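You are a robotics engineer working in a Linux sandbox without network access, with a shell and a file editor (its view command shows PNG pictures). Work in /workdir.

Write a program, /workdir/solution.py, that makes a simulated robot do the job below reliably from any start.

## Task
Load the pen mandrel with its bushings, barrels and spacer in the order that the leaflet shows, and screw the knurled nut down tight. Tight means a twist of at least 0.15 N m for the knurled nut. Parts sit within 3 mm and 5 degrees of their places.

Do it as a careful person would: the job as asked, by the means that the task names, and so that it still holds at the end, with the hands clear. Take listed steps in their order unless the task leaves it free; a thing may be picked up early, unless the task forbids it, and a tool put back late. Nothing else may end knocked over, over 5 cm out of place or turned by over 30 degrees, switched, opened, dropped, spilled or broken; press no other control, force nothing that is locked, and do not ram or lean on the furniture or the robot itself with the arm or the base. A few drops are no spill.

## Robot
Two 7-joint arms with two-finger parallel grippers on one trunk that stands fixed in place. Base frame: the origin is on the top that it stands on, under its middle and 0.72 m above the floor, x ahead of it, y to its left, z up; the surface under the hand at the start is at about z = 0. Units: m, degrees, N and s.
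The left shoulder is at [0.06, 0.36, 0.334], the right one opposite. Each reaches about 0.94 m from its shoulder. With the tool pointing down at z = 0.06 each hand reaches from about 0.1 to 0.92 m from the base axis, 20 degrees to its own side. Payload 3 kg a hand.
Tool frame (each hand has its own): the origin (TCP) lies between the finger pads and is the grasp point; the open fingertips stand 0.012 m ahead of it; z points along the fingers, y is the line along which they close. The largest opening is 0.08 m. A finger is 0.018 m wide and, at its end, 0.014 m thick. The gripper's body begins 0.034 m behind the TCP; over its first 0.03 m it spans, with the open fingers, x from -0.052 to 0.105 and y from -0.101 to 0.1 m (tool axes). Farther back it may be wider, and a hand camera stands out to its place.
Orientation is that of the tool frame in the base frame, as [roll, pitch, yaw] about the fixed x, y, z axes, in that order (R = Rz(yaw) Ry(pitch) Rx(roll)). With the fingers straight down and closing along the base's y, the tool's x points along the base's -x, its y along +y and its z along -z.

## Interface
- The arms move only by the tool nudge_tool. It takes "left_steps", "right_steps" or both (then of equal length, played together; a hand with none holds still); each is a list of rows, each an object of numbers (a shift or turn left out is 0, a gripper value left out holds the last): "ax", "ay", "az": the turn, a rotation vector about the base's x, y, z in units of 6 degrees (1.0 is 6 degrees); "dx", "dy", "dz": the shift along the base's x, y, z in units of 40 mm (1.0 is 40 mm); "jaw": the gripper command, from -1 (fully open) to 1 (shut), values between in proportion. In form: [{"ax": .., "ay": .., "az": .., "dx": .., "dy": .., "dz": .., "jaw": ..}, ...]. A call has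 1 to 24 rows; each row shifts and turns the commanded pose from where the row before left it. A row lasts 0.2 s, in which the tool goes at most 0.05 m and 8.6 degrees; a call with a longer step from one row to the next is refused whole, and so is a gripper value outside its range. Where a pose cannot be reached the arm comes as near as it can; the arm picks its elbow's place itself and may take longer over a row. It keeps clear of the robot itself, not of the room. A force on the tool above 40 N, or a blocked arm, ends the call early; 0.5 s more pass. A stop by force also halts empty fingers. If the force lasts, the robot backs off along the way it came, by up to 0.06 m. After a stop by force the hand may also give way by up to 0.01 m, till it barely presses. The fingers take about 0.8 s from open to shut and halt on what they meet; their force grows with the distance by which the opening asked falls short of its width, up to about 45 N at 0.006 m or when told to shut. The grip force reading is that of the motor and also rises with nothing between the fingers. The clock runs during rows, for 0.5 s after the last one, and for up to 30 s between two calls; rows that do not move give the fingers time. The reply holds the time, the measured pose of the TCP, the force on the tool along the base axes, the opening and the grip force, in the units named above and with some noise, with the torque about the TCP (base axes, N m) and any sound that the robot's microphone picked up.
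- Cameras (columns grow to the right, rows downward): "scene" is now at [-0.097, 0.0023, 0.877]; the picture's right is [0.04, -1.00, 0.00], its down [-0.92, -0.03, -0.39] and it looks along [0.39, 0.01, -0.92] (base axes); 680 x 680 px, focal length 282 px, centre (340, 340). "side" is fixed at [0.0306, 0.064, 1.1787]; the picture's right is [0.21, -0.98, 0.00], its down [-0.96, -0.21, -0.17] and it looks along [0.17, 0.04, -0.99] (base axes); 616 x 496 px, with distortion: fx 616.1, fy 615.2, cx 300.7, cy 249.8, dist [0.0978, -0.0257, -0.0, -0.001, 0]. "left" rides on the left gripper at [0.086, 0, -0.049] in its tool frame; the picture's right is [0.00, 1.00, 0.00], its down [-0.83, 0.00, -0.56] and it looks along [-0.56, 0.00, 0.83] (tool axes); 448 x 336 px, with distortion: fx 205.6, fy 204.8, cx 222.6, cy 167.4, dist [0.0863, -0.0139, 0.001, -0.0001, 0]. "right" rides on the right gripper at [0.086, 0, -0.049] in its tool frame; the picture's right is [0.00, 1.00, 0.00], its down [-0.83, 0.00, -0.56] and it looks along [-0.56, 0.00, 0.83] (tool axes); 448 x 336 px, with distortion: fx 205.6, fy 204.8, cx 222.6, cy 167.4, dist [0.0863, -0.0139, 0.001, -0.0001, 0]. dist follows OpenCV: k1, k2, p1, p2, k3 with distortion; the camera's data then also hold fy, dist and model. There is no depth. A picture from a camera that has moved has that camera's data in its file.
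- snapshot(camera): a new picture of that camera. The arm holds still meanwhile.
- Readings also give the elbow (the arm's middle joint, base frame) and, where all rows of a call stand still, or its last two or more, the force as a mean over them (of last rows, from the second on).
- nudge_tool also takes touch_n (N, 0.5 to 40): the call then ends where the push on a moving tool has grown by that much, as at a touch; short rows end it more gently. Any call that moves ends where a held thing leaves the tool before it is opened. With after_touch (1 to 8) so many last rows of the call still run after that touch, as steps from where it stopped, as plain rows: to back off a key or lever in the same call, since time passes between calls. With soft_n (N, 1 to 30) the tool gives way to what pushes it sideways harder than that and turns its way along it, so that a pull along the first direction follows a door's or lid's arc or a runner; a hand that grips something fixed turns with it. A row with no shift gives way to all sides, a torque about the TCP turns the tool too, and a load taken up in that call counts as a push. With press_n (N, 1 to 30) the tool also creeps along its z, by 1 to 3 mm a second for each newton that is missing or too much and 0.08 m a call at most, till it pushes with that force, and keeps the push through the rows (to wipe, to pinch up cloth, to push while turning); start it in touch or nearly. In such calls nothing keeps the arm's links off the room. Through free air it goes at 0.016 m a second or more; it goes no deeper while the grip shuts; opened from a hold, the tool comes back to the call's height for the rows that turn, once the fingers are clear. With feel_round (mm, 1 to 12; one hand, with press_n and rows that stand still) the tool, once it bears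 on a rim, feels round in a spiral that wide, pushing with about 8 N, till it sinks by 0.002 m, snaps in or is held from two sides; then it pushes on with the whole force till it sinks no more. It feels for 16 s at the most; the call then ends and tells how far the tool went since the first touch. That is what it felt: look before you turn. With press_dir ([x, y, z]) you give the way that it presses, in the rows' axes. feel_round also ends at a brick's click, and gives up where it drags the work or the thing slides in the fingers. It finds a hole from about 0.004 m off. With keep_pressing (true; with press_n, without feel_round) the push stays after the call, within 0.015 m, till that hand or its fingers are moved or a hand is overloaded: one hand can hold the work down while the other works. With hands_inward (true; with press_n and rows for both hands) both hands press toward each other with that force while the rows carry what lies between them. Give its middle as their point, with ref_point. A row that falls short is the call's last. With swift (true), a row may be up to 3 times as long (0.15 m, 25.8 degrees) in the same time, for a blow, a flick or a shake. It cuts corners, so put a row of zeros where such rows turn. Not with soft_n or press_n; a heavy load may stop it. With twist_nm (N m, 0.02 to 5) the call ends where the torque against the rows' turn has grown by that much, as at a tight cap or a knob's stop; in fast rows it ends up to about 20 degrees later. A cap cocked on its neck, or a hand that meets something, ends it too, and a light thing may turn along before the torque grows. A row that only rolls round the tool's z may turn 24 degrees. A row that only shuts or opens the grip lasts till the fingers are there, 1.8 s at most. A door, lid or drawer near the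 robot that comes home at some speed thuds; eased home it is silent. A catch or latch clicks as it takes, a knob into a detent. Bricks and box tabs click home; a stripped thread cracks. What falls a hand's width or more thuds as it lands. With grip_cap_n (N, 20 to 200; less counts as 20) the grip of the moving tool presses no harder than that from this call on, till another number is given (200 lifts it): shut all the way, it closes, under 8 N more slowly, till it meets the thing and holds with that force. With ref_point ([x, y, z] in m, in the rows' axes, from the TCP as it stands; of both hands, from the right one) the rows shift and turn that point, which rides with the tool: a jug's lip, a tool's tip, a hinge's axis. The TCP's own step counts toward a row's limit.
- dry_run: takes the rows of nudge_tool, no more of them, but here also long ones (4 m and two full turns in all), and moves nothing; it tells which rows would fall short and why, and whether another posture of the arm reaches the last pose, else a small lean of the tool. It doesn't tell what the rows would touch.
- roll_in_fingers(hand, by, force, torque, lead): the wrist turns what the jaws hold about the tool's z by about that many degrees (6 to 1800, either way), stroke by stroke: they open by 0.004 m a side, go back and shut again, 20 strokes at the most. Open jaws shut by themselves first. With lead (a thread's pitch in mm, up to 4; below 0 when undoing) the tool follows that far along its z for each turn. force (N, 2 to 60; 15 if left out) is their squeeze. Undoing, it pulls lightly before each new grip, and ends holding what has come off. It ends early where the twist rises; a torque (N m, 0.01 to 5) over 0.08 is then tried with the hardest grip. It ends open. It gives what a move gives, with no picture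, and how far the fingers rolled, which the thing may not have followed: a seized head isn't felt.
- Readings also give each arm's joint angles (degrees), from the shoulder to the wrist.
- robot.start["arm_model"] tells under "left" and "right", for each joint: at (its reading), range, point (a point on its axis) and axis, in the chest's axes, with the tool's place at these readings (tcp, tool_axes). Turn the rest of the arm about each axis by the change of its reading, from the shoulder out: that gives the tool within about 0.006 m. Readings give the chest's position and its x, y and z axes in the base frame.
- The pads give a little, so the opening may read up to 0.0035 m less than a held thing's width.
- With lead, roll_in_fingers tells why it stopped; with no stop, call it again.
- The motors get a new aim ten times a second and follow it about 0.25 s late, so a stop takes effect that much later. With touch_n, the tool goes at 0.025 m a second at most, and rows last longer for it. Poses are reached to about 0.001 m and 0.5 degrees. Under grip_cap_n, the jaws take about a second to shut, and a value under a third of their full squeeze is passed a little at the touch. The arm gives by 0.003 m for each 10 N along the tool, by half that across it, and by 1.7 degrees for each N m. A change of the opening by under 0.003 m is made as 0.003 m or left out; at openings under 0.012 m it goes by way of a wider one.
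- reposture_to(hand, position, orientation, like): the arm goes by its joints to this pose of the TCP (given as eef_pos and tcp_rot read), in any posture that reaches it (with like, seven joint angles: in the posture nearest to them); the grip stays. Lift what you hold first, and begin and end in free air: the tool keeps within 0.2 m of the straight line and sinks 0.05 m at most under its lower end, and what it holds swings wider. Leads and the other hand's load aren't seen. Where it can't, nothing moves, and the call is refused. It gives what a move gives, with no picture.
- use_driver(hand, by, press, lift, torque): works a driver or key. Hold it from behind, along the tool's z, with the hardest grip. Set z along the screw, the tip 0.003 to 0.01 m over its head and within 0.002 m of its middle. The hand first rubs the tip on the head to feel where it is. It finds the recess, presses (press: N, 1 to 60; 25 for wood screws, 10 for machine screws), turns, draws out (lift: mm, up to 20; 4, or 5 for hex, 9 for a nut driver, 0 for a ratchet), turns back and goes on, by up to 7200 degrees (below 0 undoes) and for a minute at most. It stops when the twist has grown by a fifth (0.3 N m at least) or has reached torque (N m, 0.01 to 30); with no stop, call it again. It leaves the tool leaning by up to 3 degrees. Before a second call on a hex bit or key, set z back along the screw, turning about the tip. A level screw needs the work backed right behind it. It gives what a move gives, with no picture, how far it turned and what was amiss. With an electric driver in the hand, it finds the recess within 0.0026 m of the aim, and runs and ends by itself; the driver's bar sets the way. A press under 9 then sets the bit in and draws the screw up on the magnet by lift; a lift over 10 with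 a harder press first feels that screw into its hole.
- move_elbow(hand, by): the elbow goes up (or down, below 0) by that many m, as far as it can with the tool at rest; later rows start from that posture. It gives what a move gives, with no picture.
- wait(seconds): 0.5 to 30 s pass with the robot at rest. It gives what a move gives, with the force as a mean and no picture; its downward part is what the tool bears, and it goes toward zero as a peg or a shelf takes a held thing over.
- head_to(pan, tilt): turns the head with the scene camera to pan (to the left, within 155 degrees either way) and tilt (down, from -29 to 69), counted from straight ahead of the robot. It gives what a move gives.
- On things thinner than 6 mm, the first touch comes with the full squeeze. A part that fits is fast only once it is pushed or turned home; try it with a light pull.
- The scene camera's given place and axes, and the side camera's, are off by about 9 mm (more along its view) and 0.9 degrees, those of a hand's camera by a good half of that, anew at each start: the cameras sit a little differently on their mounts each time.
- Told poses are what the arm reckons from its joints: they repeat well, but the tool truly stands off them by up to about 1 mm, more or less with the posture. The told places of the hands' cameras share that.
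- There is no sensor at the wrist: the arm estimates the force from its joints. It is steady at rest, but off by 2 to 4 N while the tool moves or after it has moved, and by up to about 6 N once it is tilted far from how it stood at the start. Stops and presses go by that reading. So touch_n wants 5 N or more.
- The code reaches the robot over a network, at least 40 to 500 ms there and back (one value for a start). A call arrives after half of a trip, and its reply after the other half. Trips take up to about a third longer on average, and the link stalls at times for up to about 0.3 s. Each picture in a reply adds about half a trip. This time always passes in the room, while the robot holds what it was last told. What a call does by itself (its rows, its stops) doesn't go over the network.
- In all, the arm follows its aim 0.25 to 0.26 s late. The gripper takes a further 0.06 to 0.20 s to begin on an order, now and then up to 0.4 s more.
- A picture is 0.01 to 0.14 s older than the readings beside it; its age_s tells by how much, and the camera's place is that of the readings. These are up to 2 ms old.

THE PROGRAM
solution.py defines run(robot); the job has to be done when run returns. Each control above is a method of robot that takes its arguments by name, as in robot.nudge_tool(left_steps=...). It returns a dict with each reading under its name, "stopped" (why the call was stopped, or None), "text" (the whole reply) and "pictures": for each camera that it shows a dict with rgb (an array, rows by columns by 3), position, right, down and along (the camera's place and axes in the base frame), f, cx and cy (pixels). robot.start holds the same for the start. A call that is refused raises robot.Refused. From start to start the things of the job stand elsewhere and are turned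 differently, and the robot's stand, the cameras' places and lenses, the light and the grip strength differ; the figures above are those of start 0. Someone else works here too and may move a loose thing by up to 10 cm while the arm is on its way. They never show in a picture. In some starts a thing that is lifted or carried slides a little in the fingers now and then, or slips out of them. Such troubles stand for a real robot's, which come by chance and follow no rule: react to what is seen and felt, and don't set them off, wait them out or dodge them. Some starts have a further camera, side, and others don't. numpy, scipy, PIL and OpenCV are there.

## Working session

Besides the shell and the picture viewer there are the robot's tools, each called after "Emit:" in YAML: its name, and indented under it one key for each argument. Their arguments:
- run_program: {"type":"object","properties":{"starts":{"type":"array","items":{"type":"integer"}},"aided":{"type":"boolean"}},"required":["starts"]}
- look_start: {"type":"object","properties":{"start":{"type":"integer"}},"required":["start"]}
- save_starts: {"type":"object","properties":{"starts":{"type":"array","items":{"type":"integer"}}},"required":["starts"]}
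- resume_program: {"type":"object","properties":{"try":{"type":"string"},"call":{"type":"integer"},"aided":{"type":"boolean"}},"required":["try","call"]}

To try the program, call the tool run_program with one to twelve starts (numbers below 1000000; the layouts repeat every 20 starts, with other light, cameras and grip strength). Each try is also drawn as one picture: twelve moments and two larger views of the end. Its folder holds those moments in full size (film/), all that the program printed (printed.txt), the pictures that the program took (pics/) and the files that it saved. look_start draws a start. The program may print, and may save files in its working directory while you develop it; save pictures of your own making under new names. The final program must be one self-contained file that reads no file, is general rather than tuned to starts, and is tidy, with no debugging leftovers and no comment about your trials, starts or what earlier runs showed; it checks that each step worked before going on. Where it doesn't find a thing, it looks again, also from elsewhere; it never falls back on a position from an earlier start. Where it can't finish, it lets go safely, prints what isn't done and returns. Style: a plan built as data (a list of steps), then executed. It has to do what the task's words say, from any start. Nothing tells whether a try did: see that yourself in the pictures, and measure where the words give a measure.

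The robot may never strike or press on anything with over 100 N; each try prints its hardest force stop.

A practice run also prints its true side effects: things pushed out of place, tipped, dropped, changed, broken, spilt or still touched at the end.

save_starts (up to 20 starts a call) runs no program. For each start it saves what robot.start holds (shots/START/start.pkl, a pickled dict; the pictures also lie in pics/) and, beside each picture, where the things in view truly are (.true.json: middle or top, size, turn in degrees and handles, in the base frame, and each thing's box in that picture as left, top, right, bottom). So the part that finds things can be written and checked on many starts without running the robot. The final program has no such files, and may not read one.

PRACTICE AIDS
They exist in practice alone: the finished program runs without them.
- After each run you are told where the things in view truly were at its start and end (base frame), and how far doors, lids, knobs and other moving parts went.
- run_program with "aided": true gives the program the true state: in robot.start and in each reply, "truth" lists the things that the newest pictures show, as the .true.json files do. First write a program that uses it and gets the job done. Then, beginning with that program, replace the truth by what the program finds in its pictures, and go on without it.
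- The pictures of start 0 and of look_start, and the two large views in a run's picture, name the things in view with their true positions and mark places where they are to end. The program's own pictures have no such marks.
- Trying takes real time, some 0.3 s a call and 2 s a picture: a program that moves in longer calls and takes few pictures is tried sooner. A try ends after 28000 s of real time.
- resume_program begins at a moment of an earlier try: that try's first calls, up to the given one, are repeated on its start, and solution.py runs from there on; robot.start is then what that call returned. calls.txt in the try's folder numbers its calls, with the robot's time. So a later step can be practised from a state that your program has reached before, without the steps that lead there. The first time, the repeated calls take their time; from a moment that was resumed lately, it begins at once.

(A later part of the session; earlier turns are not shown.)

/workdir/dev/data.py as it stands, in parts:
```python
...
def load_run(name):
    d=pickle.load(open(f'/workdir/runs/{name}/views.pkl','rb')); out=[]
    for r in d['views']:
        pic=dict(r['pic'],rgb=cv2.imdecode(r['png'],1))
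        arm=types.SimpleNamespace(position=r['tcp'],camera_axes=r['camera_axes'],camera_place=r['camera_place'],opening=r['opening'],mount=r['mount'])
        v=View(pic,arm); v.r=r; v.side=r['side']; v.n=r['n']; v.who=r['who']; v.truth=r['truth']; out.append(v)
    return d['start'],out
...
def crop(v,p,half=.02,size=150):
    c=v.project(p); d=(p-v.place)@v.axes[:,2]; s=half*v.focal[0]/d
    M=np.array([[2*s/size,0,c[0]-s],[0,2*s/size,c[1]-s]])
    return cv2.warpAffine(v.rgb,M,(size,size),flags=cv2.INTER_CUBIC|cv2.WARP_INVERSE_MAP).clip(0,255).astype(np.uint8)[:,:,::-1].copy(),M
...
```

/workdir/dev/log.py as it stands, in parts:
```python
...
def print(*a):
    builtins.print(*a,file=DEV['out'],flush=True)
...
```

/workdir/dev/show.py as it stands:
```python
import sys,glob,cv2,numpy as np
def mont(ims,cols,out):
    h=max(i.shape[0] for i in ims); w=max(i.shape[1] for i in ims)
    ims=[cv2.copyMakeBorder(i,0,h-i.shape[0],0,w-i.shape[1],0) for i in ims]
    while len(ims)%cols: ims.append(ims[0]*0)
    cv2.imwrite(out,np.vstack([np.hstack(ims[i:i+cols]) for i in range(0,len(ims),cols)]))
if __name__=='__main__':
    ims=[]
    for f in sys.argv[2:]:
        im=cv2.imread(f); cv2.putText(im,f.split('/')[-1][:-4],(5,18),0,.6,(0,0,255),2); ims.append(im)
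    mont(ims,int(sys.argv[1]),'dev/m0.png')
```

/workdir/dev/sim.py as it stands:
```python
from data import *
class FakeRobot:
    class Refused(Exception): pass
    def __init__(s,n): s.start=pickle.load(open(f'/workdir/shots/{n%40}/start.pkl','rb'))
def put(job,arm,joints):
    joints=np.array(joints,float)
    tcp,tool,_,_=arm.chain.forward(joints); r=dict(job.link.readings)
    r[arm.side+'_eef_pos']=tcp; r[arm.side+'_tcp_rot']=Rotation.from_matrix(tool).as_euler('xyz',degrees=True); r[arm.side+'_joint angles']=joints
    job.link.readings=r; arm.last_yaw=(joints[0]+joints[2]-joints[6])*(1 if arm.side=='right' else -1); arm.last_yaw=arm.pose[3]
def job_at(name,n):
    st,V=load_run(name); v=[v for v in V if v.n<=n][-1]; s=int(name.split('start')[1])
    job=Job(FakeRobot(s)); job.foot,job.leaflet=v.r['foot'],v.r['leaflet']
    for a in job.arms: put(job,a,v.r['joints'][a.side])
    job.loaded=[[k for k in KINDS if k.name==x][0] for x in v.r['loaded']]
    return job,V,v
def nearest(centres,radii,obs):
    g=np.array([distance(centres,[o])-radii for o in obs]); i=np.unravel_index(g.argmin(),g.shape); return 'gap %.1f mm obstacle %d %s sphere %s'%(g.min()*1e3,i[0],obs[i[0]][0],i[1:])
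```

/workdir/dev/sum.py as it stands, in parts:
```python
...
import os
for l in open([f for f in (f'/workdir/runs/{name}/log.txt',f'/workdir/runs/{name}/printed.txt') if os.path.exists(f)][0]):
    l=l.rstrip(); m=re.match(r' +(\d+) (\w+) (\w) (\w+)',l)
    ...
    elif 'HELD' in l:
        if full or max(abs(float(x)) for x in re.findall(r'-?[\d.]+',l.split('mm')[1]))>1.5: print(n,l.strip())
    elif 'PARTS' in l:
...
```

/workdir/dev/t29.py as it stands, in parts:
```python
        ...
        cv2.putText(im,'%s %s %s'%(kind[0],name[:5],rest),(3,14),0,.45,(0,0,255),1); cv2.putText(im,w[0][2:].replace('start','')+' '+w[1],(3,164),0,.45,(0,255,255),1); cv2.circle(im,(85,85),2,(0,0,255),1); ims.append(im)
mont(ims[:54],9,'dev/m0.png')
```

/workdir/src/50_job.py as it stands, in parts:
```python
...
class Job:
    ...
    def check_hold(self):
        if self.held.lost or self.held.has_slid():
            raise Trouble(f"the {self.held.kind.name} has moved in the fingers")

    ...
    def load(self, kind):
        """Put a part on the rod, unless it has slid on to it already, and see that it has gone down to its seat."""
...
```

```bash
cd /workdir && python dev/sum.py 037_start9 376 560 f | grep -v "PARTS\|plan " | cut -c1-200 | grep -i "HELD\|Could\|pick\|thread" | head -90; cat dev/data.py
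```

```text
  376 nudg r pick [205.2, 172.8, 255.0] [179.9, 15.0, 170.2] w 0.0246 t 885.6
376 Could not load the steel bushing: the steel bushing is not as it was last seen.
  382 nudg r pick [167.3, 105.3, 255.0] [179.9, 10.1, -157.7] w 0.0246 t 901.9
  384 nudg r pick touch_n=12 [180.9, 139.9, 105.0] [179.9, 10.1, -157.7] w 0.0246 t 910.5
  386 nudg r pick touch_n=12 [185.3, 151.9, 49.6] [179.9, 10.2, -157.7] w 0.0246 t 915.1
  388 nudg r pick touch_n=12 [188.8, 160.0, 14.8] [180.0, 10.2, -157.7] w 0.0246 t 918.9
  389 nudg r pick [188.8, 160.1, 14.9] [179.9, 10.2, -157.7] w 0.0116 t 920.3
  390 nudg r pick [169.2, 104.2, 255.0] [179.9, 10.1, -157.7] w 0.0116 t 923.9
390 HELD [0.172, 0.106, 0.247] 46.0 0 off model mm [0.2 0.6 0.1]
390 Could not load the steel bushing: the steel bushing has moved in the fingers.
396 HELD [0.292, -0.046, 0.041] 173.0 0 off model mm [-0.3 -0.   2.4]
  407 nudg r pick [290.0, -44.1, 254.8] [179.8, 0.2, -130.0] w 0.0246 t 964.2
  409 nudg r pick [289.1, -44.8, 104.2] [179.8, 0.2, -130.0] w 0.0246 t 967.4
  411 nudg r pick [288.5, -44.3, 49.1] [179.9, -0.1, -130.0] w 0.0246 t 970.4
  413 nudg r pick touch_n=12 [289.3, -44.1, 13.5] [179.9, 0.0, -130.0] w 0.0246 t 974.7
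  414 nudg r pick [289.3, -44.0, 13.7] [179.9, 0.0, -130.0] w 0.0122 t 976.3
  415 nudg r pick [289.1, -43.7, 255.1] [179.8, 0.0, -130.0] w 0.0119 t 979.6
415 HELD [0.289, -0.043, 0.248] 163.0 0 off model mm [-0.6  0.5  0.4]
417 HELD [0.25, 0.151, 0.248] -172.0 0 off model mm [-0.5  0.   0. ]
  422 nudg r thread_on touch_n=10 [250.3, 150.0, 195.6] [179.9, 0.0, -105.4] w 0.0119 t 996.7
422 HELD [0.25, 0.15, 0.189] -172.0 0 off model mm [-0.   0.3 -0.1]
422 Could not load the steel bushing: the steel bushing has moved in the fingers.
427 HELD [0.29, -0.045, 0.043] 173.0 0 off model mm [ 0.   0.2 -0. ]
  441 nudg r pick [290.4, -44.4, 254.6] [179.9, -0.1, -129.9] w 0.0251 t 1036.2
  443 nudg r pick [289.4, -44.9, 104.6] [179.9, -0.1, -129.9] w 0.0251 t 1039.5
  445 nudg r pick [289.6, -45.4, 48.7] [179.9, -0.1, -129.9] w 0.0251 t 1042.7
  447 nudg r pick touch_n=12 [289.9, -44.5, 14.0] [179.9, -0.1, -129.9] w 0.0251 t 1047.1
  448 nudg r pick [289.9, -44.5, 14.1] [179.9, -0.1, -129.9] w 0.0122 t 1048.7
  449 nudg r pick [290.0, -44.3, 255.4] [179.9, -0.1, -129.9] w 0.0122 t 1052.0
449 HELD [0.291, -0.044, 0.248] 173.0 0 off model mm [-0.7 -0.6  0.3]
451 HELD [0.251, 0.151, 0.248] -163.0 0 off model mm [-0.7 -0.2 -0.2]
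  454 nudg r thread_on touch_n=10 [250.4, 149.9, 196.3] [-179.9, -0.2, -105.5] w 0.0119 t 1063.4
454 HELD [0.25, 0.15, 0.189] -174.0 0 off model mm [0.2 0.4 0.2]
454 Could not load the steel bushing: the steel bushing has moved in the fingers.
459 HELD [0.29, -0.045, 0.043] 157.0 0 off model mm [ 0.3 -0.1  0.5]
  473 nudg r pick [288.1, -46.5, 254.8] [179.8, 0.1, -129.8] w 0.0248 t 1102.7
  475 nudg r pick [287.9, -46.9, 104.3] [-179.8, 0.0, -129.9] w 0.0248 t 1105.9
  477 nudg r pick [288.5, -46.1, 49.2] [-179.8, 0.0, -129.9] w 0.0248 t 1108.9
  479 nudg r pick touch_n=12 [289.1, -45.8, 13.4] [-179.8, 0.0, -129.9] w 0.0248 t 1113.1
  480 nudg r pick [289.1, -45.8, 13.6] [-179.8, 0.0, -129.9] w 0.0119 t 1114.7
  481 nudg r pick [289.5, -46.2, 254.9] [-179.9, 0.0, -129.9] w 0.0119 t 1118.0
481 HELD [0.29, -0.046, 0.248] 165.0 0 off model mm [-0.3 -0.2  0.3]
481 Could not load the steel bushing: the steel bushing has moved in the fingers.
486 HELD [0.289, -0.045, 0.042] 175.0 0 off model mm [0.6 0.6 0.3]
  495 nudg r pick [289.0, -45.2, 255.1] [180.0, -0.1, -119.9] w 0.0248 t 1146.2
  497 nudg r pick [288.2, -45.4, 104.5] [-180.0, -0.1, -120.0] w 0.0248 t 1149.6
  499 nudg r pick [289.3, -45.3, 49.4] [-180.0, -0.1, -120.0] w 0.0248 t 1152.7
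  501 nudg r pick touch_n=12 [289.3, -45.4, 13.3] [-180.0, -0.1, -119.9] w 0.0248 t 1156.9
  502 nudg r pick [289.4, -45.4, 13.4] [180.0, -0.1, -120.0] w 0.0119 t 1158.5
  503 nudg r pick [289.6, -46.1, 255.5] [-180.0, -0.1, -119.9] w 0.0119 t 1161.9
503 HELD [0.289, -0.046, 0.249] 174.0 0 off model mm [0.2 0.6 0.1]
503 Could not load the steel bushing: the steel bushing has moved in the fingers.
507 HELD [0.29, -0.045, 0.043] -171.0 0 off model mm [ 0.4 -0.1  0.1]
  516 nudg r pick [289.7, -44.9, 255.0] [180.0, -0.1, -109.8] w 0.0248 t 1188.7
  518 nudg r pick [289.1, -44.9, 104.1] [180.0, -0.1, -109.9] w 0.0248 t 1192.2
  520 nudg r pick [289.6, -44.5, 48.5] [180.0, -0.1, -109.8] w 0.0248 t 1195.4
  522 nudg r pick touch_n=12 [289.6, -44.9, 13.2] [180.0, -0.1, -109.8] w 0.0248 t 1199.8
  523 nudg r pick [289.7, -45.0, 13.3] [180.0, -0.1, -109.8] w 0.0119 t 1201.1
  524 nudg r pick [290.1, -44.7, 255.4] [180.0, -0.1, -109.8] w 0.0119 t 1204.5
524 HELD [0.29, -0.044, 0.249] -176.0 0 off model mm [0.  0.3 0.1]
524 Could not load the steel bushing: the steel bushing has moved in the fingers.
529 HELD [0.289, -0.046, 0.044] 159.0 0 off model mm [ 1.7  0.4 -0.6]
  538 nudg r pick [288.5, -45.8, 255.0] [-180.0, -0.1, -140.0] w 0.0248 t 1232.7
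  540 nudg r pick [288.2, -46.3, 103.6] [-180.0, -0.1, -140.0] w 0.0248 t 1235.8
  542 nudg r pick [288.8, -45.9, 48.9] [-180.0, -0.1, -140.0] w 0.0248 t 1238.8
  544 nudg r pick touch_n=12 [289.1, -46.0, 13.3] [-180.0, -0.1, -140.0] w 0.0248 t 1242.9
  545 nudg r pick [289.1, -46.1, 13.3] [-180.0, -0.1, -140.0] w 0.0119 t 1244.3
  546 nudg r pick [289.3, -45.9, 255.2] [-180.0, -0.1, -140.0] w 0.0119 t 1247.8
546 HELD [0.29, -0.045, 0.249] 151.0 0 off model mm [-1.1  0.2 -0.1]
548 HELD [0.251, 0.152, 0.247] -174.0 0 off model mm [-1.4 -0.7  1.9]
  554 nudg r thread_on touch_n=10 [250.2, 149.5, 195.2] [179.8, -0.1, -105.5] w 0.0119 t 1267.6
554 HELD [0.25, 0.15, 0.187] -173.0 3 off model mm [-0.4  0.3  1.9]
554 Could not load the steel bushing: the steel bushing has moved in the fingers.
559 HELD [0.29, -0.045, 0.043] 172.0 3 off model mm [-0.1  0.3  0.2]
import sys,pickle,glob,types,time
sys.path.insert(0,'/workdir/dev')
exec(''.join(open(f).read() for f in sorted(glob.glob('/workdir/src/*.py'))))
from show import mont
np.set_printoptions(precision=3,suppress=True,linewidth=190)
def load_run(name):
    d=pickle.load(open(f'/workdir/runs/{name}/views.pkl','rb')); out=[]
    for r in d['views']:
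        pic=dict(r['pic'],rgb=cv2.imdecode(r['png'],1))
        arm=types.SimpleNamespace(position=r['tcp'],camera_axes=r['camera_axes'],camera_place=r['camera_place'],opening=r['opening'],mount=r['mount'])
        v=View(pic,arm); v.r=r; v.side=r['side']; v.n=r['n']; v.who=r['who']; v.truth=r['truth']; out.append(v)
    return d['start'],out
def true_parts(things,low=.035):
    out=[]
    for t in things:
        k=[k for k in KINDS if k.name in t['name']]
        if k and t['centre'][2]<low: out.append(Part(k[0],np.array(t['centre']),t['yaw'],float(t['tilt'])))
    return out
def crop(v,p,half=.02,size=150):
    c=v.project(p); d=(p-v.place)@v.axes[:,2]; s=half*v.focal[0]/d
    M=np.array([[2*s/size,0,c[0]-s],[0,2*s/size,c[1]-s]])
    return cv2.warpAffine(v.rgb,M,(size,size),flags=cv2.INTER_CUBIC|cv2.WARP_INVERSE_MAP).clip(0,255).astype(np.uint8)[:,:,::-1].copy(),M
RUNS=['008_start0','008_start1']+['009_start%d'%s for s in (2,3,6,8,11,13,15,19)]
```

```bash
cd /workdir && cat > dev/t32.py <<'E'
from data import *
st,V=load_run('037_start9')
ims=[]
for v in V:
    if v.who=='has_slid' and v.n in (390,415,417,422,449,454,481,503,524,546,548,554,589):
        t=[x for x in v.truth if 'steel' in x['name'] and np.linalg.norm(np.array(x['centre'])-v.tcp)<.05]
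        im,M=crop(v,v.tcp+v.tool@[0,0,.005],.022,260)
        cv2.putText(im,str(v.n),(3,14),0,.5,(0,255,255),1)
        ims.append(im)
print(len(ims))
while len(ims)%5: ims.append(ims[0]*0)
cv2.imwrite('dev/m0.png',np.vstack([np.hstack(ims[i:i+5]) for i in range(0,len(ims),5)]))
E
python dev/t32.py
```

```text
0Traceback (most recent call last):
  File "/workdir/dev/t32.py", line 12, in <module>
    cv2.imwrite('dev/m0.png',np.vstack([np.hstack(ims[i:i+5]) for i in range(0,len(ims),5)]))
                             ~~~~~~~~~^^^^^^^^^^^^^^^^^^^^^^^^^^^^^^^^^^^^^^^^^^^^^^^^^^^^^^
    return _nx.concatenate(arrs, 0, dtype=dtype, casting=casting)
           ~~~~~~~~~~~~~~~^^^^^^^^^^^^^^^^^^^^^^^^^^^^^^^^^^^^^^^
ValueError: need at least one array to concatenate
```

View /workdir/dev/m0.png

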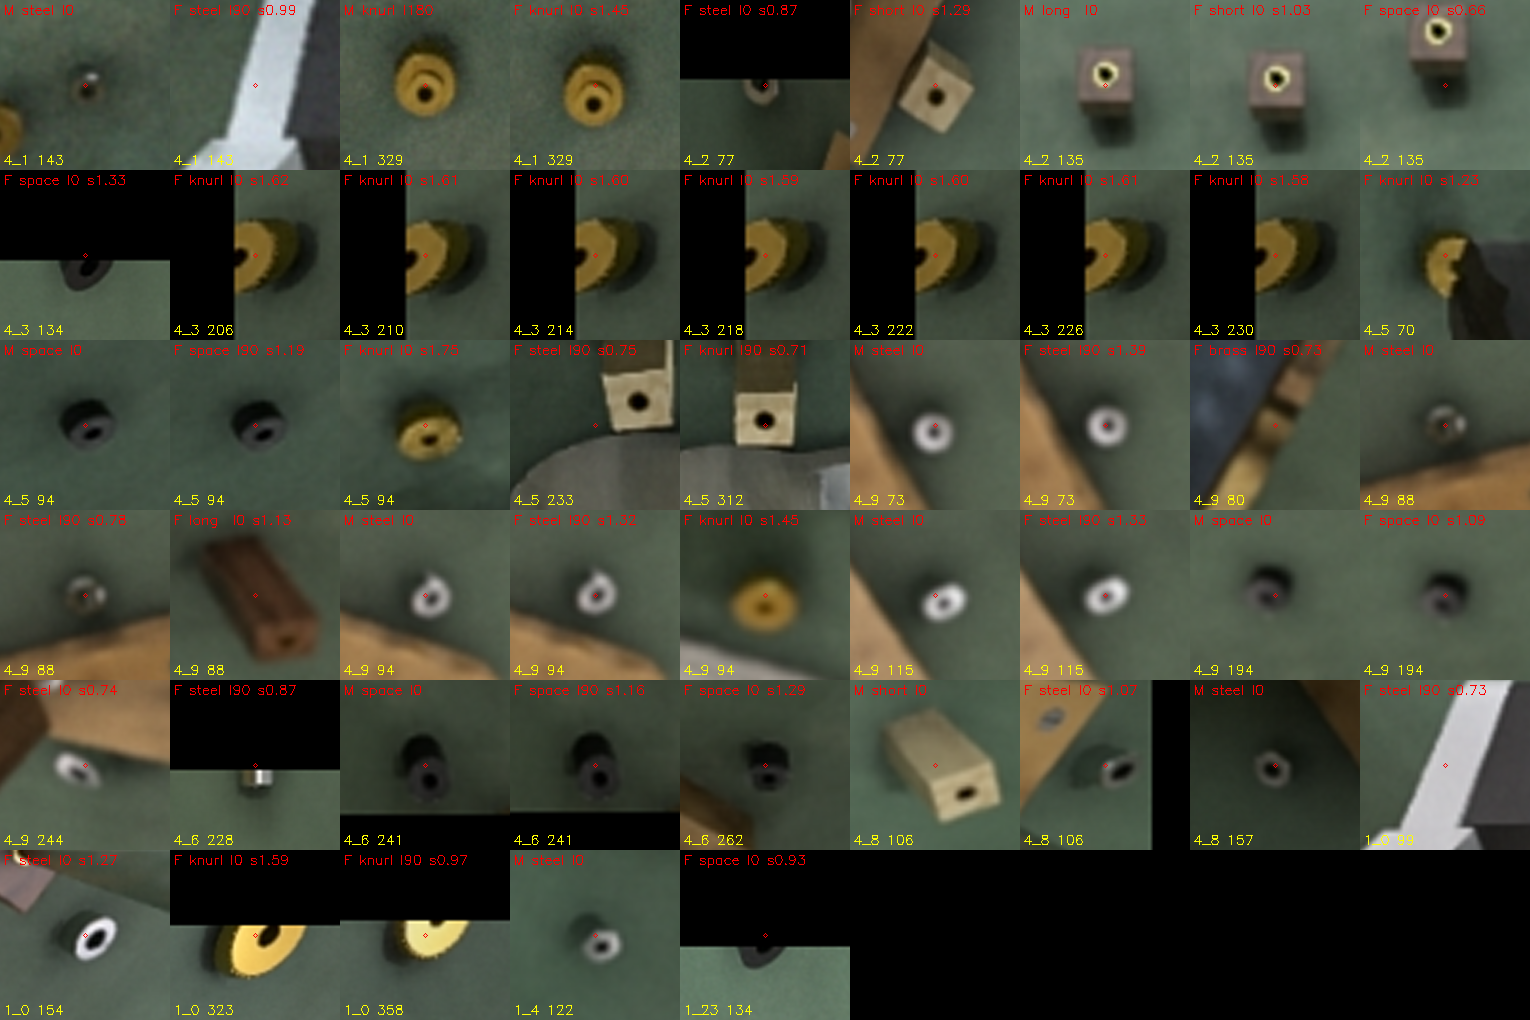

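```bash
cd /workdir && sed -i 's/v.n in (/v.n-1 in (/' dev/t32.py && python dev/t32.py
```

```text
13
```

View /workdir/dev/m0.png

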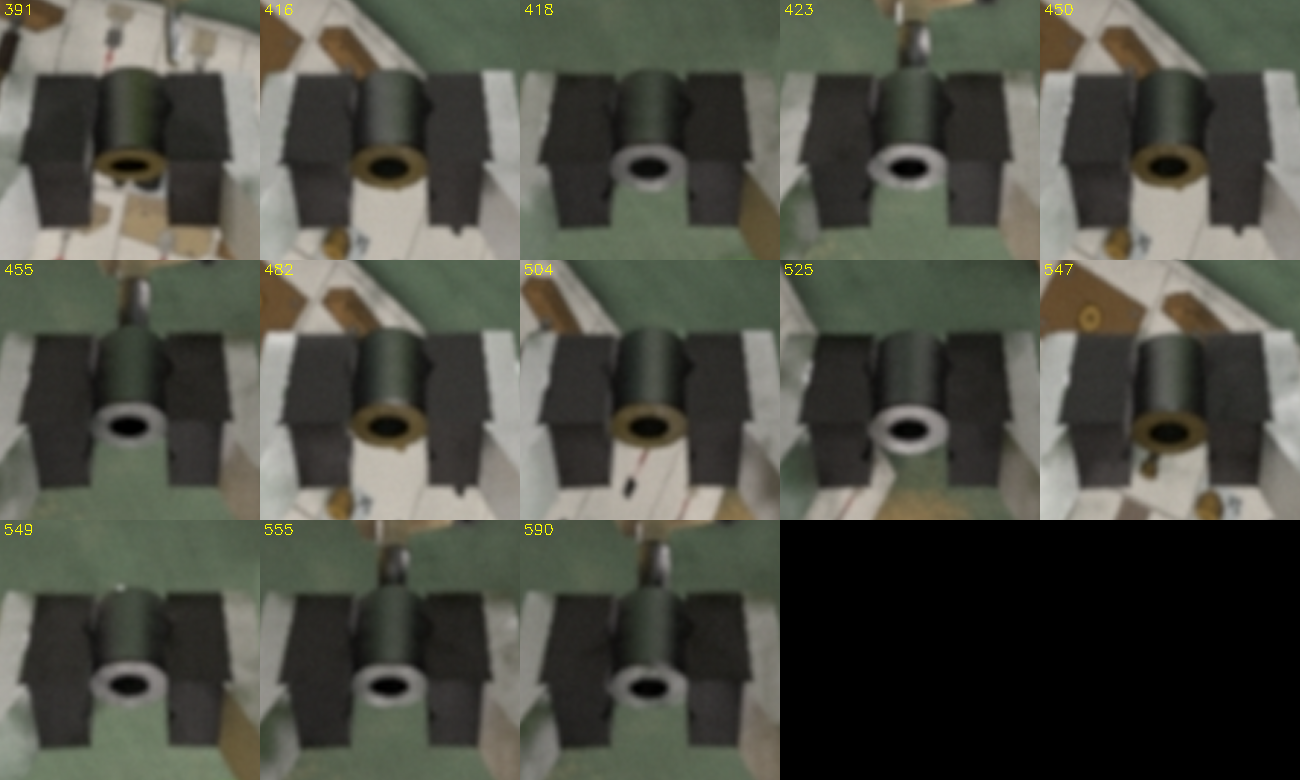

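```bash
cd /workdir && ls runs | tr '\n' ' '; cat > dev/t33.py <<'E'
from data import *
import re,os
out=[]
for f in sorted(glob.glob('/workdir/runs/03*/views.pkl')):
    name=f.split('/')[-2]
    lg=f.replace('views.pkl','log.txt')
    if not os.path.exists(lg): lg=f.replace('views.pkl','printed.txt')
    H=[l for l in open(lg) if 'HELD' in l]
    st,V=load_run(name); k=0
    for v in V:
        if v.r['held'] and v.truth:
            t=[x for x in v.truth if v.r['held'] in x['name'] and np.linalg.norm(np.array(x['centre'])-v.tcp)<.05]
            if t:
                off=np.array([float(x) for x in re.findall(r'-?[\d.]+',H[k].split('mm')[1])]); k+=1
                if v.who=='has_slid':
                    bench=[u for u in V if u.side==v.side and u.who=='scan' or u.who=='look']
                    out.append(dict(run=name,n=v.n,r=v.r,t=t[0],off=off,kind=v.r['held']))
    print(name,len(out))
pickle.dump(out,open('dev/held.pkl','wb'))
E
python dev/t33.py | tail -3; python - <<'E'
import pickle,numpy as np
D=pickle.load(open('/workdir/dev/held.pkl','rb'))
print(D[0]['t'])
for d in D:
    if np.abs(d['off']).max()>2.2 or d['t']['tilt'] not in (0,90,180) and 2<d['t']['tilt']<177 and abs(d['t']['tilt']-90)>2:
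        a=np.array(d['r']['pic']['along'])
        print(d['run'],d['n'],d['kind'][:8],d['off'],d['t']['tilt'],'w',d['r']['opening'],'z %.3f'%d['r']['tcp'][2],'cam pitch %.0f'%np.degrees(np.arccos(-a[2])))
E
```

```text
002_start0 003_start0 004_start0 005_start19 007_start7 008_start0 008_start1 009_start11 009_start13 009_start15 009_start19 009_start2 009_start3 009_start6 009_start8 010_start0 010_start1 011_start0 011_start1 012_start0 013_start0 014_start0 015_start0 015_start13 015_start15 015_start3 016_start13 017_start13 018_start13 019_start13 020_start13 021_start13 022_start13 023_start0 024_start0 025_start0 026_start3 027_start0 028_start3 029_start20 029_start21 029_start22 029_start23 029_start24 029_start3 030_start0 031_start0 031_start23 031_start3 031_start4 032_start3 033_start0 034_start1 034_start2 034_start3 034_start5 034_start6 034_start7 034_start8 034_start9 035_start5 036_start7 037_start10 037_start11 037_start12 037_start13 037_start14 037_start15 037_start16 037_start17 037_start18 037_start19 037_start5 037_start9 037_start19 532
037_start5 559
037_start9 625
{'name': 'steel bushing', 'centre': [0.334, 0.101, 0.248], 'size': [0.013, 0.013, 0.014], 'yaw': -30.0, 'tilt': 0, 'foot_top_z': [0.241, 0.255]}
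031_start0 248 short ma [ 0.3 -0.5 -0.8] 9 w 0.021 z 0.068 cam pitch 74
031_start0 299 steel bu [0.4 0.2 2.5] 0 w 0.0116 z 0.255 cam pitch 34
031_start23 235 steel bu [ 2.5  0.5 -1. ] 0 w 0.0116 z 0.053 cam pitch 14
031_start3 163 long wal [ 0.3  0.1 -0.3] 170 w 0.021 z 0.074 cam pitch 74
031_start3 277 steel bu [-1.8  0.1  3.9] 0 w 0.0123 z 0.049 cam pitch 24
031_start3 455 knurled  [ 0.7 -0.  -0.8] 100 w 0.0226 z 0.050 cam pitch 16
031_start4 116 long wal [ 2.3 -0.7 -2.3] 1 w 0.0209 z 0.082 cam pitch 25
034_start1 340 knurled  [-1.6 -0.3  0.4] 100 w 0.0228 z 0.051 cam pitch 16
034_start1 363 knurled  [-0.7  0.2  0. ] 10 w 0.0228 z 0.050 cam pitch 16
034_start6 256 steel bu [-0.1  0.2  0.7] 10 w 0.0116 z 0.051 cam pitch 64
034_start8 87 steel bu [-0.5 -0.7 -0.4] 4 w 0.0118 z 0.195 cam pitch 34
034_start8 92 steel bu [ 0.4  0.2 -0.9] 4 w 0.0118 z 0.050 cam pitch 34
034_start9 238 short ma [-2.1  1.3  3.1] 0 w 0.0211 z 0.066 cam pitch 54
037_start11 238 steel bu [ 4.7  0.2 -3.1] 0 w 0.0118 z 0.056 cam pitch 9
037_start12 196 brass bu [-1.2 -0.3  1.5] 170 w 0.0142 z 0.051 cam pitch 16
037_start13 204 steel bu [-3.1  0.2  1.8] 0 w 0.0116 z 0.050 cam pitch 16
037_start14 175 brass bu [-0.7  0.2  0.7] 10 w 0.0141 z 0.050 cam pitch 16
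037_start14 259 steel bu [ 3.8  0.1 -2.8] 0 w 0.0116 z 0.055 cam pitch 14
037_start14 322 spacer [13.4  0.4 -8.6] 0 w 0.015 z 0.069 cam pitch 16
037_start15 200 long wal [-0.5  0.9  0.4] 170 w 0.021 z 0.072 cam pitch 74
037_start15 302 steel bu [-1.   0.3 -0.4] 10 w 0.0115 z 0.051 cam pitch 64
037_start15 398 knurled  [ 0.2 -0.5  0.1] 100 w 0.0227 z 0.051 cam pitch 16
037_start16 87 steel bu [ 1.1 -0.   0.5] 3 w 0.0118 z 0.198 cam pitch 24
037_start16 162 short ma [-3.7  0.1  2.7] 1 w 0.021 z 0.255 cam pitch 69
037_start18 122 steel bu [ 0.8 -0.2  2.4] 0 w 0.0115 z 0.255 cam pitch 34
037_start18 130 steel bu [ 3.1 -0.1 -0. ] 0 w 0.0115 z 0.051 cam pitch 34
037_start18 530 steel bu [-2.6  0.2  1.5] 7 w 0.0115 z 0.051 cam pitch 16
037_start18 603 spacer [-0.3  0.2  0.3] 10 w 0.0152 z 0.051 cam pitch 16
037_start19 255 short ma [ 0.6  0.  -0.2] 10 w 0.0211 z 0.067 cam pitch 74
037_start19 340 steel bu [-0.7  0.6 -0.3] 5 w 0.0118 z 0.196 cam pitch 34
037_start19 345 steel bu [-0.5  0.3  0.6] 5 w 0.0118 z 0.049 cam pitch 34
037_start19 425 knurled  [-0.5  0.4  2.3] 0 w 0.0227 z 0.255 cam pitch 34
037_start5 357 short ma [-0.1 -0.5  1.1] 170 w 0.0209 z 0.068 cam pitch 74
037_start9 206 brass bu [-2.5  0.3  1.3] 180 w 0.0151 z 0.051 cam pitch 4
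037_start9 276 short ma [-2.4  0.2 -0.5] 90 w 0.041 z 0.049 cam pitch 39
037_start9 297 short ma [-3.3 -0.   1.6] 90 w 0.0211 z 0.051 cam pitch 16
037_start9 318 short ma [0.3 0.7 0.3] 170 w 0.0211 z 0.067 cam pitch 74
037_start9 397 steel bu [-0.3 -0.   2.4] 0 w 0.0116 z 0.049 cam pitch 44
037_start9 555 steel bu [-0.4  0.3  1.9] 3 w 0.0119 z 0.195 cam pitch 34
037_start9 560 steel bu [-0.1  0.3  0.2] 3 w 0.0119 z 0.051 cam pitch 34
037_start9 654 spacer [ 3.1  0.2 -1.8] 0 w 0.0162 z 0.054 cam pitch 4
037_start9 776 knurled  [-2.3 -0.3  0.8] 180 w 0.0232 z 0.255 cam pitch 34
037_start9 801 knurled  [-3.5  0.3  1.7] 180 w 0.0232 z 0.048 cam pitch 34
```

```bash
cd /workdir && cat dev/probe4.py dev/t27.py; python - <<'E'
import pickle
D=pickle.load(open('/workdir/dev/dryS.pkl','rb'))
print(type(D),len(D)); print(D[0])
E
grep -h "thread_on" runs/03[47]*/log.txt | grep -c "touch_n=10"; grep -h "thread_on" runs/03[47]*/log.txt | grep "touch_n=10" | grep -c stopped
```

```text
import time,pickle,re
def run(robot):
    job=Job(robot); job.park_both(); job.find_mandrel()
    L,R=job.arms; rng=np.random.default_rng(0); out=[]
    job.go(R,job.plan(R,R.midway[None]+[0,0,.03,0,0],0,.04,job.obstacles(R))); R.set_opening(.04)
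    for i in range(1500):
        if i==1200: R.set_opening(.0)
        which=['other','other','own','post'][i%4]
        c=np.array({'other':[.06,.36,0],'own':[.06,-.36,0],'post':[0.02,0,0]}[which])
        a={'other':rng.uniform(-110,20),'own':rng.uniform(-20,100),'post':rng.uniform(-100,100)}[which]
        tilt=rng.uniform(-35,60); face=job.facing(R,c+.13*heading(a))
        yaw=(a if tilt>0 else a+180)+rng.uniform(-70,70); yaw=face+wrap(yaw-face)
        z=rng.choice([.016,.033,.045]); d=np.linspace(.22,.073,22) if which!='post' else np.linspace(.19,.022,22)
        poses=np.array([[*(c+r*heading(a))[:2],z,yaw,tilt] for r in d]); top=raised(poses[0],.2)
        poses=np.vstack([(R.pose+top)/2,top,poses])
        rows,_=rows_along(np.vstack([R.aim[0],poses[:,:3]]),np.concatenate([R.aim[1][None],tool_axes(poses)]))
        try: t=robot.dry_run(right_steps=rows)['text']
        except robot.Refused as e: t='refused'
        out.append((which,poses,t,R.opening,R.joints))
    pickle.dump(out,open('dry.pkl','wb'))
from sim import *
S=pickle.load(open('dryS.pkl','rb')); job=Job(FakeRobot(7)); L,R=job.arms
ko=L.chain.keep_out(); sh=L.chain.shoulder; across=L.chain.forward(L.parked)[3][1]; print(across,sh)
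T=[(o,c,r) for w,o,p,op,(c,r) in S if w=='other' and (distance(c[:37],ko)-r[:37]).min()>.006]
print(len(T),sum(t[0] for t in T))
C=np.array([t[1][:45] for t in T]); Rr=T[0][2][:45]; O=np.array([t[0] for t in T])
def model(v): return [capsule(sh-v[0]*across,sh+v[1]*across,v[2]),capsule(sh+v[3]*across,sh-.15*UP,v[4]),capsule(sh-v[3]*across,sh-.15*UP,v[5]),capsule(sh*[1,1,0],sh*[1,1,0]+.24*UP,v[6])]
def res(v): return (distance(C,model(v))-Rr).min(1)*1e3
from scipy.optimize import least_squares
v0=[.06,.06,.08,.06,.07,.07,.06]
f=least_squares(res,v0,loss='soft_l1',f_scale=3,x_scale=.01); print(f.x.round(4))
for v in (v0,f.x,[.06,.06,.068,.06,.06,.06,.06]):
  r=res(v)
  for o in (0,1): print(o,np.percentile(r[O==o],[0,5,25,50,75,95,100]).round(1))
g=distance(C,model(f.x))-Rr; i=g.argmin(1); r=res(f.x)
for k in np.unique(i): print(k,(i==k).sum(),np.percentile(r[i==k],[0,25,50,75,100]).round())
<class 'list'> 725
('other', True, array([ 1.77852975e-01,  2.99444849e-01,  3.30000000e-02,  1.96662853e+02,
       -3.34298746e+01]), 0.0399, (array([[ 0.18399726,  0.27315261,  0.03049632],
       [ 0.19334769,  0.27073211,  0.04301473],
       [ 0.20241138,  0.26926961,  0.05553314],
       [ 0.168542  ,  0.32478927,  0.03049632],
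       [ 0.17502504,  0.33194886,  0.04301473],
       [ 0.18179481,  0.33815043,  0.05553314],
       [ 0.18336836,  0.38668987,  0.07890084],
       [ 0.18807089,  0.37097853,  0.07890084],
       [ 0.19277342,  0.35526719,  0.07890084],
       [ 0.19747594,  0.33955585,  0.07890084],
       [ 0.20217847,  0.3238445 ,  0.07890084],
       [ 0.206881  ,  0.30813316,  0.07890084],
       [ 0.21158352,  0.29242182,  0.07890084],
       [ 0.21628605,  0.27671048,  0.07890084],
       [ 0.22098858,  0.26099914,  0.07890084],
       [ 0.22569111,  0.2452878 ,  0.07890084],
       [ 0.23039363,  0.22957646,  0.07890084],
       [ 0.20255131,  0.38408082,  0.10560678],
       [ 0.20962422,  0.36044994,  0.10560678],
       [ 0.21669712,  0.33681906,  0.10560678],
       [ 0.22377003,  0.31318818,  0.10560678],
       [ 0.23084294,  0.2895573 ,  0.10560678],
       [ 0.23791584,  0.26592642,  0.10560678],
       [ 0.24498875,  0.24229555,  0.10560678],
       [ 0.17682937,  0.30853296,  0.10262297],
       [ 0.18685723,  0.31153438,  0.11847963],
       [ 0.18199068,  0.29128881,  0.10262297],
       [ 0.19201854,  0.29429023,  0.11847963],
       [ 0.28624211,  0.33188656,  0.03739674],
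       [ 0.27386782,  0.32818284,  0.07228455],
       [ 0.26101282,  0.32433524,  0.09552127],
       [ 0.26045664,  0.26362652,  0.13732009],
       [ 0.21689282,  0.38419802,  0.1264708 ],
       [ 0.24646466,  0.31998086,  0.14149289],
       [ 0.26493704,  0.32550979,  0.17070252],
       [ 0.2871039 ,  0.3321445 ,  0.20575407],
       [ 0.30979853,  0.33893719,  0.24164018],
       [ 0.26828471,  0.29503344,  0.22049677],
       [ 0.25316   ,  0.25902816,  0.24108139],
       [ 0.22290737,  0.28041216,  0.2561646 ],
       [ 0.19265475,  0.30179615,  0.27124782],
       [ 0.1787665 ,  0.24421811,  0.32502407],
       [ 0.1817406 ,  0.18314533,  0.36453669],
       [ 0.21323129,  0.09349129,  0.39568812],
       [ 0.19934304,  0.03591325,  0.44946438],
       [ 0.11695346, -0.05323856,  0.44282251],
       [ 0.2116866 , -0.08409663,  0.43425435],
       [ 0.13184277, -0.17526612,  0.46388323],
       [ 0.10306566, -0.24915967,  0.41192994]]), array([0.01 , 0.012, 0.013, 0.01 , 0.012, 0.013, 0.023, 0.023, 0.023,
       0.023, 0.023, 0.023, 0.023, 0.023, 0.023, 0.023, 0.023, 0.031,
       0.031, 0.031, 0.031, 0.031, 0.031, 0.031, 0.018, 0.018, 0.018,
       0.018, 0.02 , 0.014, 0.015, 0.036, 0.022, 0.046, 0.048, 0.052,
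       0.052, 0.06 , 0.061, 0.061, 0.058, 0.046, 0.051, 0.066, 0.066,
       0.068, 0.068, 0.068, 0.068])))
80
1
```

```bash
cd /workdir && python dev/sum.py 037_start12 228 246 f | cut -c1-260;  python dev/sum.py 037_start5 140 200 f | grep -v PARTS | cut -c1-260
```

```text
  228 nudg r go [146.5, 126.2, 254.9] [-179.9, -9.8, -166.0] w 0.08 t 453.0
  229 repo r go [146.7, 126.2, 255.0] [-179.9, -9.8, -165.9] w 0.08 t 454.1
  230 nudg r pick [146.7, 126.2, 255.0] [-179.9, -9.8, -165.9] w 0.04 t 455.4
  232 nudg r pick [135.5, 123.2, 130.7] [-180.0, -10.0, -164.1] w 0.04 t 458.8
  234 nudg r pick [130.8, 122.0, 76.3] [-180.0, -10.0, -164.2] w 0.04 t 462.2
  236 nudg r pick touch_n=12 [127.3, 121.7, 32.9] [-180.0, -10.0, -164.2] w 0.04 t 467.9
  237 nudg r pick [127.4, 121.7, 32.7] [-180.0, -10.0, -164.2] w 0.0211 t 469.1
  238 nudg r pick [132.7, 123.0, 105.9] [-180.0, -10.0, -164.2] w 0.0 t 470.5 row 4 SLIP
238 Could not load the short maple barrel: the right hand ...: row 4 SLIP.
  239 wait r recover [132.7, 123.0, 105.8] [-180.0, -10.0, -164.2] w 0.0 t 473.1
  240 nudg r let_go [132.7, 123.0, 105.8] [-180.0, -10.0, -164.2] w 0.0341 t 474.3
  241 nudg r rise [143.8, 126.1, 233.6] [179.9, -10.0, -164.2] w 0.0341 t 475.9
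241 Could not load the short maple barrel: the right hand ...: it fell short.
  242 wait r recover [143.5, 126.1, 233.2] [-180.0, -10.0, -164.2] w 0.0341 t 478.5
  243 nudg r rise [143.5, 126.1, 233.2] [-180.0, -10.0, -164.2] w 0.0341 t 479.5
243 Could not load the short maple barrel: the right hand ...: it fell short.
  244 wait r recover [143.5, 126.1, 233.2] [-180.0, -10.0, -164.2] w 0.0341 t 482.1
  245 nudg r rise [143.5, 126.1, 233.2] [-180.0, -10.0, -164.2] w 0.0341 t 483.1
245 Could not load the short maple barrel: the right hand ...: it fell short.
  246 wait r recover [143.5, 126.1, 233.2] [-180.0, -10.0, -164.2] w 0.0341 t 485.7
  140 nudg r is_on_rod [197.4, 19.4, 124.4] [180.0, -0.1, -92.0] w 0.0798 t 300.7
140    outline 0.77
  142 nudg r is_on_rod [197.1, 19.4, 255.0] [180.0, -0.1, -92.0] w 0.0798 t 302.5
142 STEP load the brass bushing
142 right best_take 792 ([0.167, 0.192, 0.014, 80.0, 0.0], gap 13 merit -9) 0.8s
  143 nudg r go [166.6, 143.4, 254.7] [180.0, 0.0, -99.9] w 0.0798 t 304.7
  144 repo r go [167.1, 143.3, 254.6] [180.0, 0.1, -99.9] w 0.0798 t 306.0
  145 repo r go [167.1, 143.3, 254.6] [180.0, 0.1, -99.9] w 0.0798 t 307.7
  146 nudg r pick [167.1, 143.3, 254.5] [180.0, 0.1, -99.9] w 0.0281 t 309.1
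146    WAY [[ 0.1679  0.1728  0.1035 80.      0.    ]
146  [ 0.1679  0.1908  0.0135 80.      0.    ]] [ 45.  44.  44.  43.  40.  39.  39.  39.  39.  36.  34.  33.  31.  29.  28.  27.  27.  27.  26.  26.  26.  25.  25.  24.  19.  14.   9.   4.  -1.  -6. -10. 
146 Could not load the brass bushing: the right hand's way is not free.
  148 wait r recover [167.1, 143.3, 254.5] [180.0, 0.1, -99.9] w 0.0281 t 312.6
148 right best_take 792 ([0.168, 0.191, 0.014, 260.0, 0.0], gap 17 merit -12) 1.9s
148 right withdraw 1 ([0.33, -0.05, 0.255, 49.0, 0.0], gap 54 merit -0) 0.2s
  150 nudg r withdraw [330.4, -50.1, 254.9] [179.9, 0.1, -130.8] w 0.0281 t 316.8
  151 repo r withdraw [330.1, -49.9, 255.0] [179.9, 0.1, -130.7] w 0.0281 t 318.1
  152 repo r withdraw [330.2, -49.7, 254.8] [179.9, 0.1, -130.7] w 0.0281 t 319.3
  153 nudg r go [264.5, 118.5, 254.9] [179.9, 0.0, 18.7] w 0.0281 t 324.5
  154 nudg r go [219.6, 185.7, 255.0] [-179.8, 0.3, 76.0] w 0.0281 t 326.9
154 Could not load the brass bushing: the right hand ...: it fell short.
  155 wait r recover [219.8, 185.6, 255.1] [-179.8, 0.2, 75.8] w 0.0281 t 329.5
155 right best_take 792 ([0.167, 0.191, 0.014, 140.0, 0.0], gap 8 merit -21) 0.9s
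155 left best_take 792 None 1.2s
155 right withdraw 1 ([0.33, -0.05, 0.255, 49.0, 0.0], gap 41 merit -0) 0.4s
  157 nudg r withdraw [313.6, 9.8, 254.9] [179.7, -0.3, -76.2] w 0.0281 t 336.9
  158 nudg r withdraw [330.6, -50.2, 254.7] [179.6, -0.3, -131.3] w 0.0281 t 339.3
  159 nudg r go [168.4, 190.2, 255.0] [-180.0, -0.3, -40.7] w 0.0281 t 342.9
159 Could not load the brass bushing: reposture_to was refused: it found no way there; nothing moved.
  160 wait r recover [168.5, 190.0, 255.0] [-180.0, -0.3, -40.8] w 0.0281 t 345.6
160 right best_take 792 ([0.168, 0.191, 0.014, 80.0, 0.0], gap 15 merit -20) 1.8s
160 left best_take 792 None 1.5s
  162 nudg r go [168.9, 141.5, 254.6] [-180.0, -0.3, -100.7] w 0.0281 t 350.1
  163 repo r go [167.7, 142.4, 254.4] [180.0, -0.3, -100.1] w 0.0281 t 351.6
  164 repo r go [167.7, 142.4, 254.5] [180.0, -0.3, -100.1] w 0.0281 t 353.6
  165 repo r go [167.6, 142.5, 255.5] [180.0, -0.3, -100.1] w 0.0281 t 356.2
  166 nudg r pick [167.6, 142.5, 255.5] [180.0, -0.3, -100.1] w 0.0281 t 357.0
166    WAY [[ 0.1673  0.1725  0.1035 80.      0.    ]
166  [ 0.1673  0.1905  0.0135 80.      0.    ]] [ 47.  47.  46.  42.  40.  39.  38.  38.  39.  36.  34.  33.  32.  30.  29.  28.  28.  27.  27.  27.  26.  26.  23.  18.  12.   6.   1.  -5. -10. -16. -21. 
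166 Could not load the brass bushing: the right hand's way is not free.
  168 wait r recover [167.6, 142.5, 255.5] [180.0, -0.3, -100.1] w 0.0281 t 360.6
168 right best_take 792 ([0.167, 0.191, 0.014, 260.0, 0.0], gap 17 merit -24) 5.0s
168 left best_take 792 None 2.6s
168 right withdraw 1 ([0.33, -0.05, 0.255, 49.0, 0.0], gap 54 merit -0) 0.8s
  170 nudg r withdraw [329.8, -50.3, 255.1] [179.8, 0.1, -130.9] w 0.0281 t 365.4
  171 repo r withdraw [329.7, -49.9, 255.0] [179.8, 0.0, -130.9] w 0.0281 t 366.4
  172 nudg r go [264.4, 118.0, 255.1] [179.9, -0.1, 18.8] w 0.0281 t 371.6
  173 nudg r go [219.9, 185.6, 255.0] [-179.9, 0.0, 75.4] w 0.0281 t 374.0
173 Could not load the brass bushing: the right hand ...: it fell short.
  174 wait r recover [220.2, 185.4, 255.1] [-179.9, 0.0, 75.3] w 0.0281 t 376.6
174 right best_take 792 ([0.167, 0.191, 0.014, 140.0, 0.0], gap 8 merit -34) 3.2s
174 left best_take 792 None 1.5s
174 right best_take 11040 ([0.165, 0.193, 0.014, 142.5, 0.0], gap 10 merit -31) 19.1s
174 left best_take 11040 ([0.171, 0.193, 0.016, 22.5, 50.0], gap 5 merit -52) 19.9s
174 right withdraw 1 ([0.33, -0.05, 0.255, 49.0, 0.0], gap 42 merit -0) 0.5s
  176 nudg r withdraw [313.3, 9.2, 254.6] [180.0, 0.0, -75.9] w 0.0281 t 395.5
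  177 nudg r withdraw [329.5, -50.9, 254.8] [179.9, 0.0, -131.1] w 0.0281 t 397.9
  178 nudg r go [168.8, 189.3, 254.7] [179.8, -0.3, -39.1] w 0.0281 t 401.3
178 Could not load the brass bushing: reposture_to was refused: it found no way there; nothing moved.
  179 wait r recover [169.0, 189.0, 254.7] [179.8, -0.2, -39.3] w 0.0281 t 404.0
179 right best_take 792 ([0.168, 0.191, 0.014, 80.0, 0.0], gap 16 merit -32) 2.4s
179 left best_take 792 None 1.5s
179 right best_take 11040 ([0.168, 0.191, 0.015, 255.0, 15.0], gap 6 merit -31) 13.4s
179 left best_take 11040 ([0.171, 0.193, 0.016, 22.5, 50.0], gap 5 merit -52) 16.0s
179 right withdraw 1 ([0.33, -0.05, 0.255, 49.0, 0.0], gap 57 merit -0) 0.4s
  181 nudg r withdraw [334.5, -54.4, 255.1] [179.8, -0.1, -132.6] w 0.0281 t 420.4
181 Could not load the brass bushing: the right hand ...: it fell short.
  182 wait r recover [334.5, -54.3, 255.0] [179.8, -0.1, -132.5] w 0.0281 t 423.0
182 right best_take 792 ([0.168, 0.191, 0.014, 80.0, 0.0], gap 11 merit -35) 2.5s
182 left best_take 792 None 1.3s
182 right best_take 11040 ([0.169, 0.195, 0.015, 255.0, 15.0], gap 7 merit -30) 11.6s
182 left best_take 11040 ([0.171, 0.193, 0.016, 22.5, 50.0], gap 5 merit -52) 15.0s
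  184 nudg r go [231.1, 130.2, 255.1] [180.0, -10.8, 19.5] w 0.0281 t 440.4
  185 nudg r go [201.9, 161.7, 254.4] [-179.8, -12.8, 46.9] w 0.0281 t 442.0
185 Could not load the brass bushing: the right hand ...: it fell short.
  186 wait r recover [202.0, 161.7, 254.5] [-179.8, -12.8, 46.8] w 0.0281 t 444.6
186 right best_take 792 ([0.167, 0.192, 0.014, 260.0, 0.0], gap 15 merit -34) 4.7s
186 left best_take 792 ([0.167, 0.192, 0.016, 20.0, 50.0], gap 3 merit -54) 2.8s
186 right best_take 11040 ([0.167, 0.192, 0.015, 82.5, -15.0], gap 7 merit -25) 14.0s
186 left best_take 11040 ([0.171, 0.193, 0.016, 22.5, 50.0], gap 5 merit -51) 10.5s
  188 nudg r go [202.1, 161.6, 254.4] [-179.8, -12.8, 45.5] w 0.0281 t 459.3
188 Could not load the brass bushing: the right hand ...: it fell short.
  189 wait r recover [202.2, 161.6, 254.4] [-179.8, -12.8, 45.6] w 0.0281 t 461.9
189 right best_take 792 ([0.167, 0.191, 0.014, 260.0, 0.0], gap 16 merit -34) 1.0s
189 left best_take 792 None 0.4s
189 right best_take 11040 ([0.167, 0.191, 0.014, -30.0, 5.0], gap 3 merit -34) 6.7s
189 left best_take 11040 ([0.171, 0.193, 0.016, 22.5, 50.0], gap 5 merit -52) 9.4s
  191 nudg r go [202.2, 161.6, 254.4] [-179.8, -12.8, 45.6] w 0.0281 t 476.2
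191 Could not load the brass bushing: the right hand ...: it fell short.
  192 wait r recover [202.2, 161.6, 254.4] [-179.8, -12.8, 45.6] w 0.0281 t 478.8
192 right best_take 792 ([0.167, 0.191, 0.014, 80.0, 0.0], gap 10 merit -36) 1.2s
192 left best_take 792 None 0.7s
192 right best_take 11040 ([0.167, 0.191, 0.014, -30.0, 5.0], gap 3 merit -34) 4.4s
192 left best_take 11040 ([0.171, 0.193, 0.016, 22.5, 50.0], gap 5 merit -52) 5.7s
  194 nudg r go [202.4, 162.8, 254.6] [179.8, -12.5, 41.0] w 0.0281 t 492.3
194 Could not load the brass bushing: the right hand ...: it fell short.
  195 wait r recover [202.5, 162.8, 254.6] [179.8, -12.5, 41.0] w 0.0281 t 494.9
195 right best_take 792 ([0.167, 0.192, 0.014, 80.0, 0.0], gap 9 merit -38) 2.4s
195 left best_take 792 ([0.167, 0.192, 0.016, 20.0, 50.0], gap 3 merit -54) 1.3s
195 right best_take 11040 ([0.167, 0.192, 0.014, 82.5, 5.0], gap 13 merit -37) 5.0s
195 left best_take 11040 ([0.171, 0.193, 0.016, 22.5, 50.0], gap 5 merit -51) 10.8s
195 right withdraw 1 ([0.33, -0.05, 0.255, 49.0, 0.0], gap 42 merit -0) 0.1s
  197 nudg r withdraw [321.0, -25.2, 255.6] [-179.6, -1.5, -110.6] w 0.0281 t 512.2
  198 nudg r withdraw [329.9, -50.0, 255.2] [-179.8, 0.2, -131.1] w 0.0281 t 513.6
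  199 nudg r go [168.2, 153.7, 255.3] [-179.7, -5.1, -97.8] w 0.0281 t 516.0
  200 repo r go [169.3, 154.3, 255.2] [-179.9, -5.2, -97.4] w 0.0281 t 517.4
```

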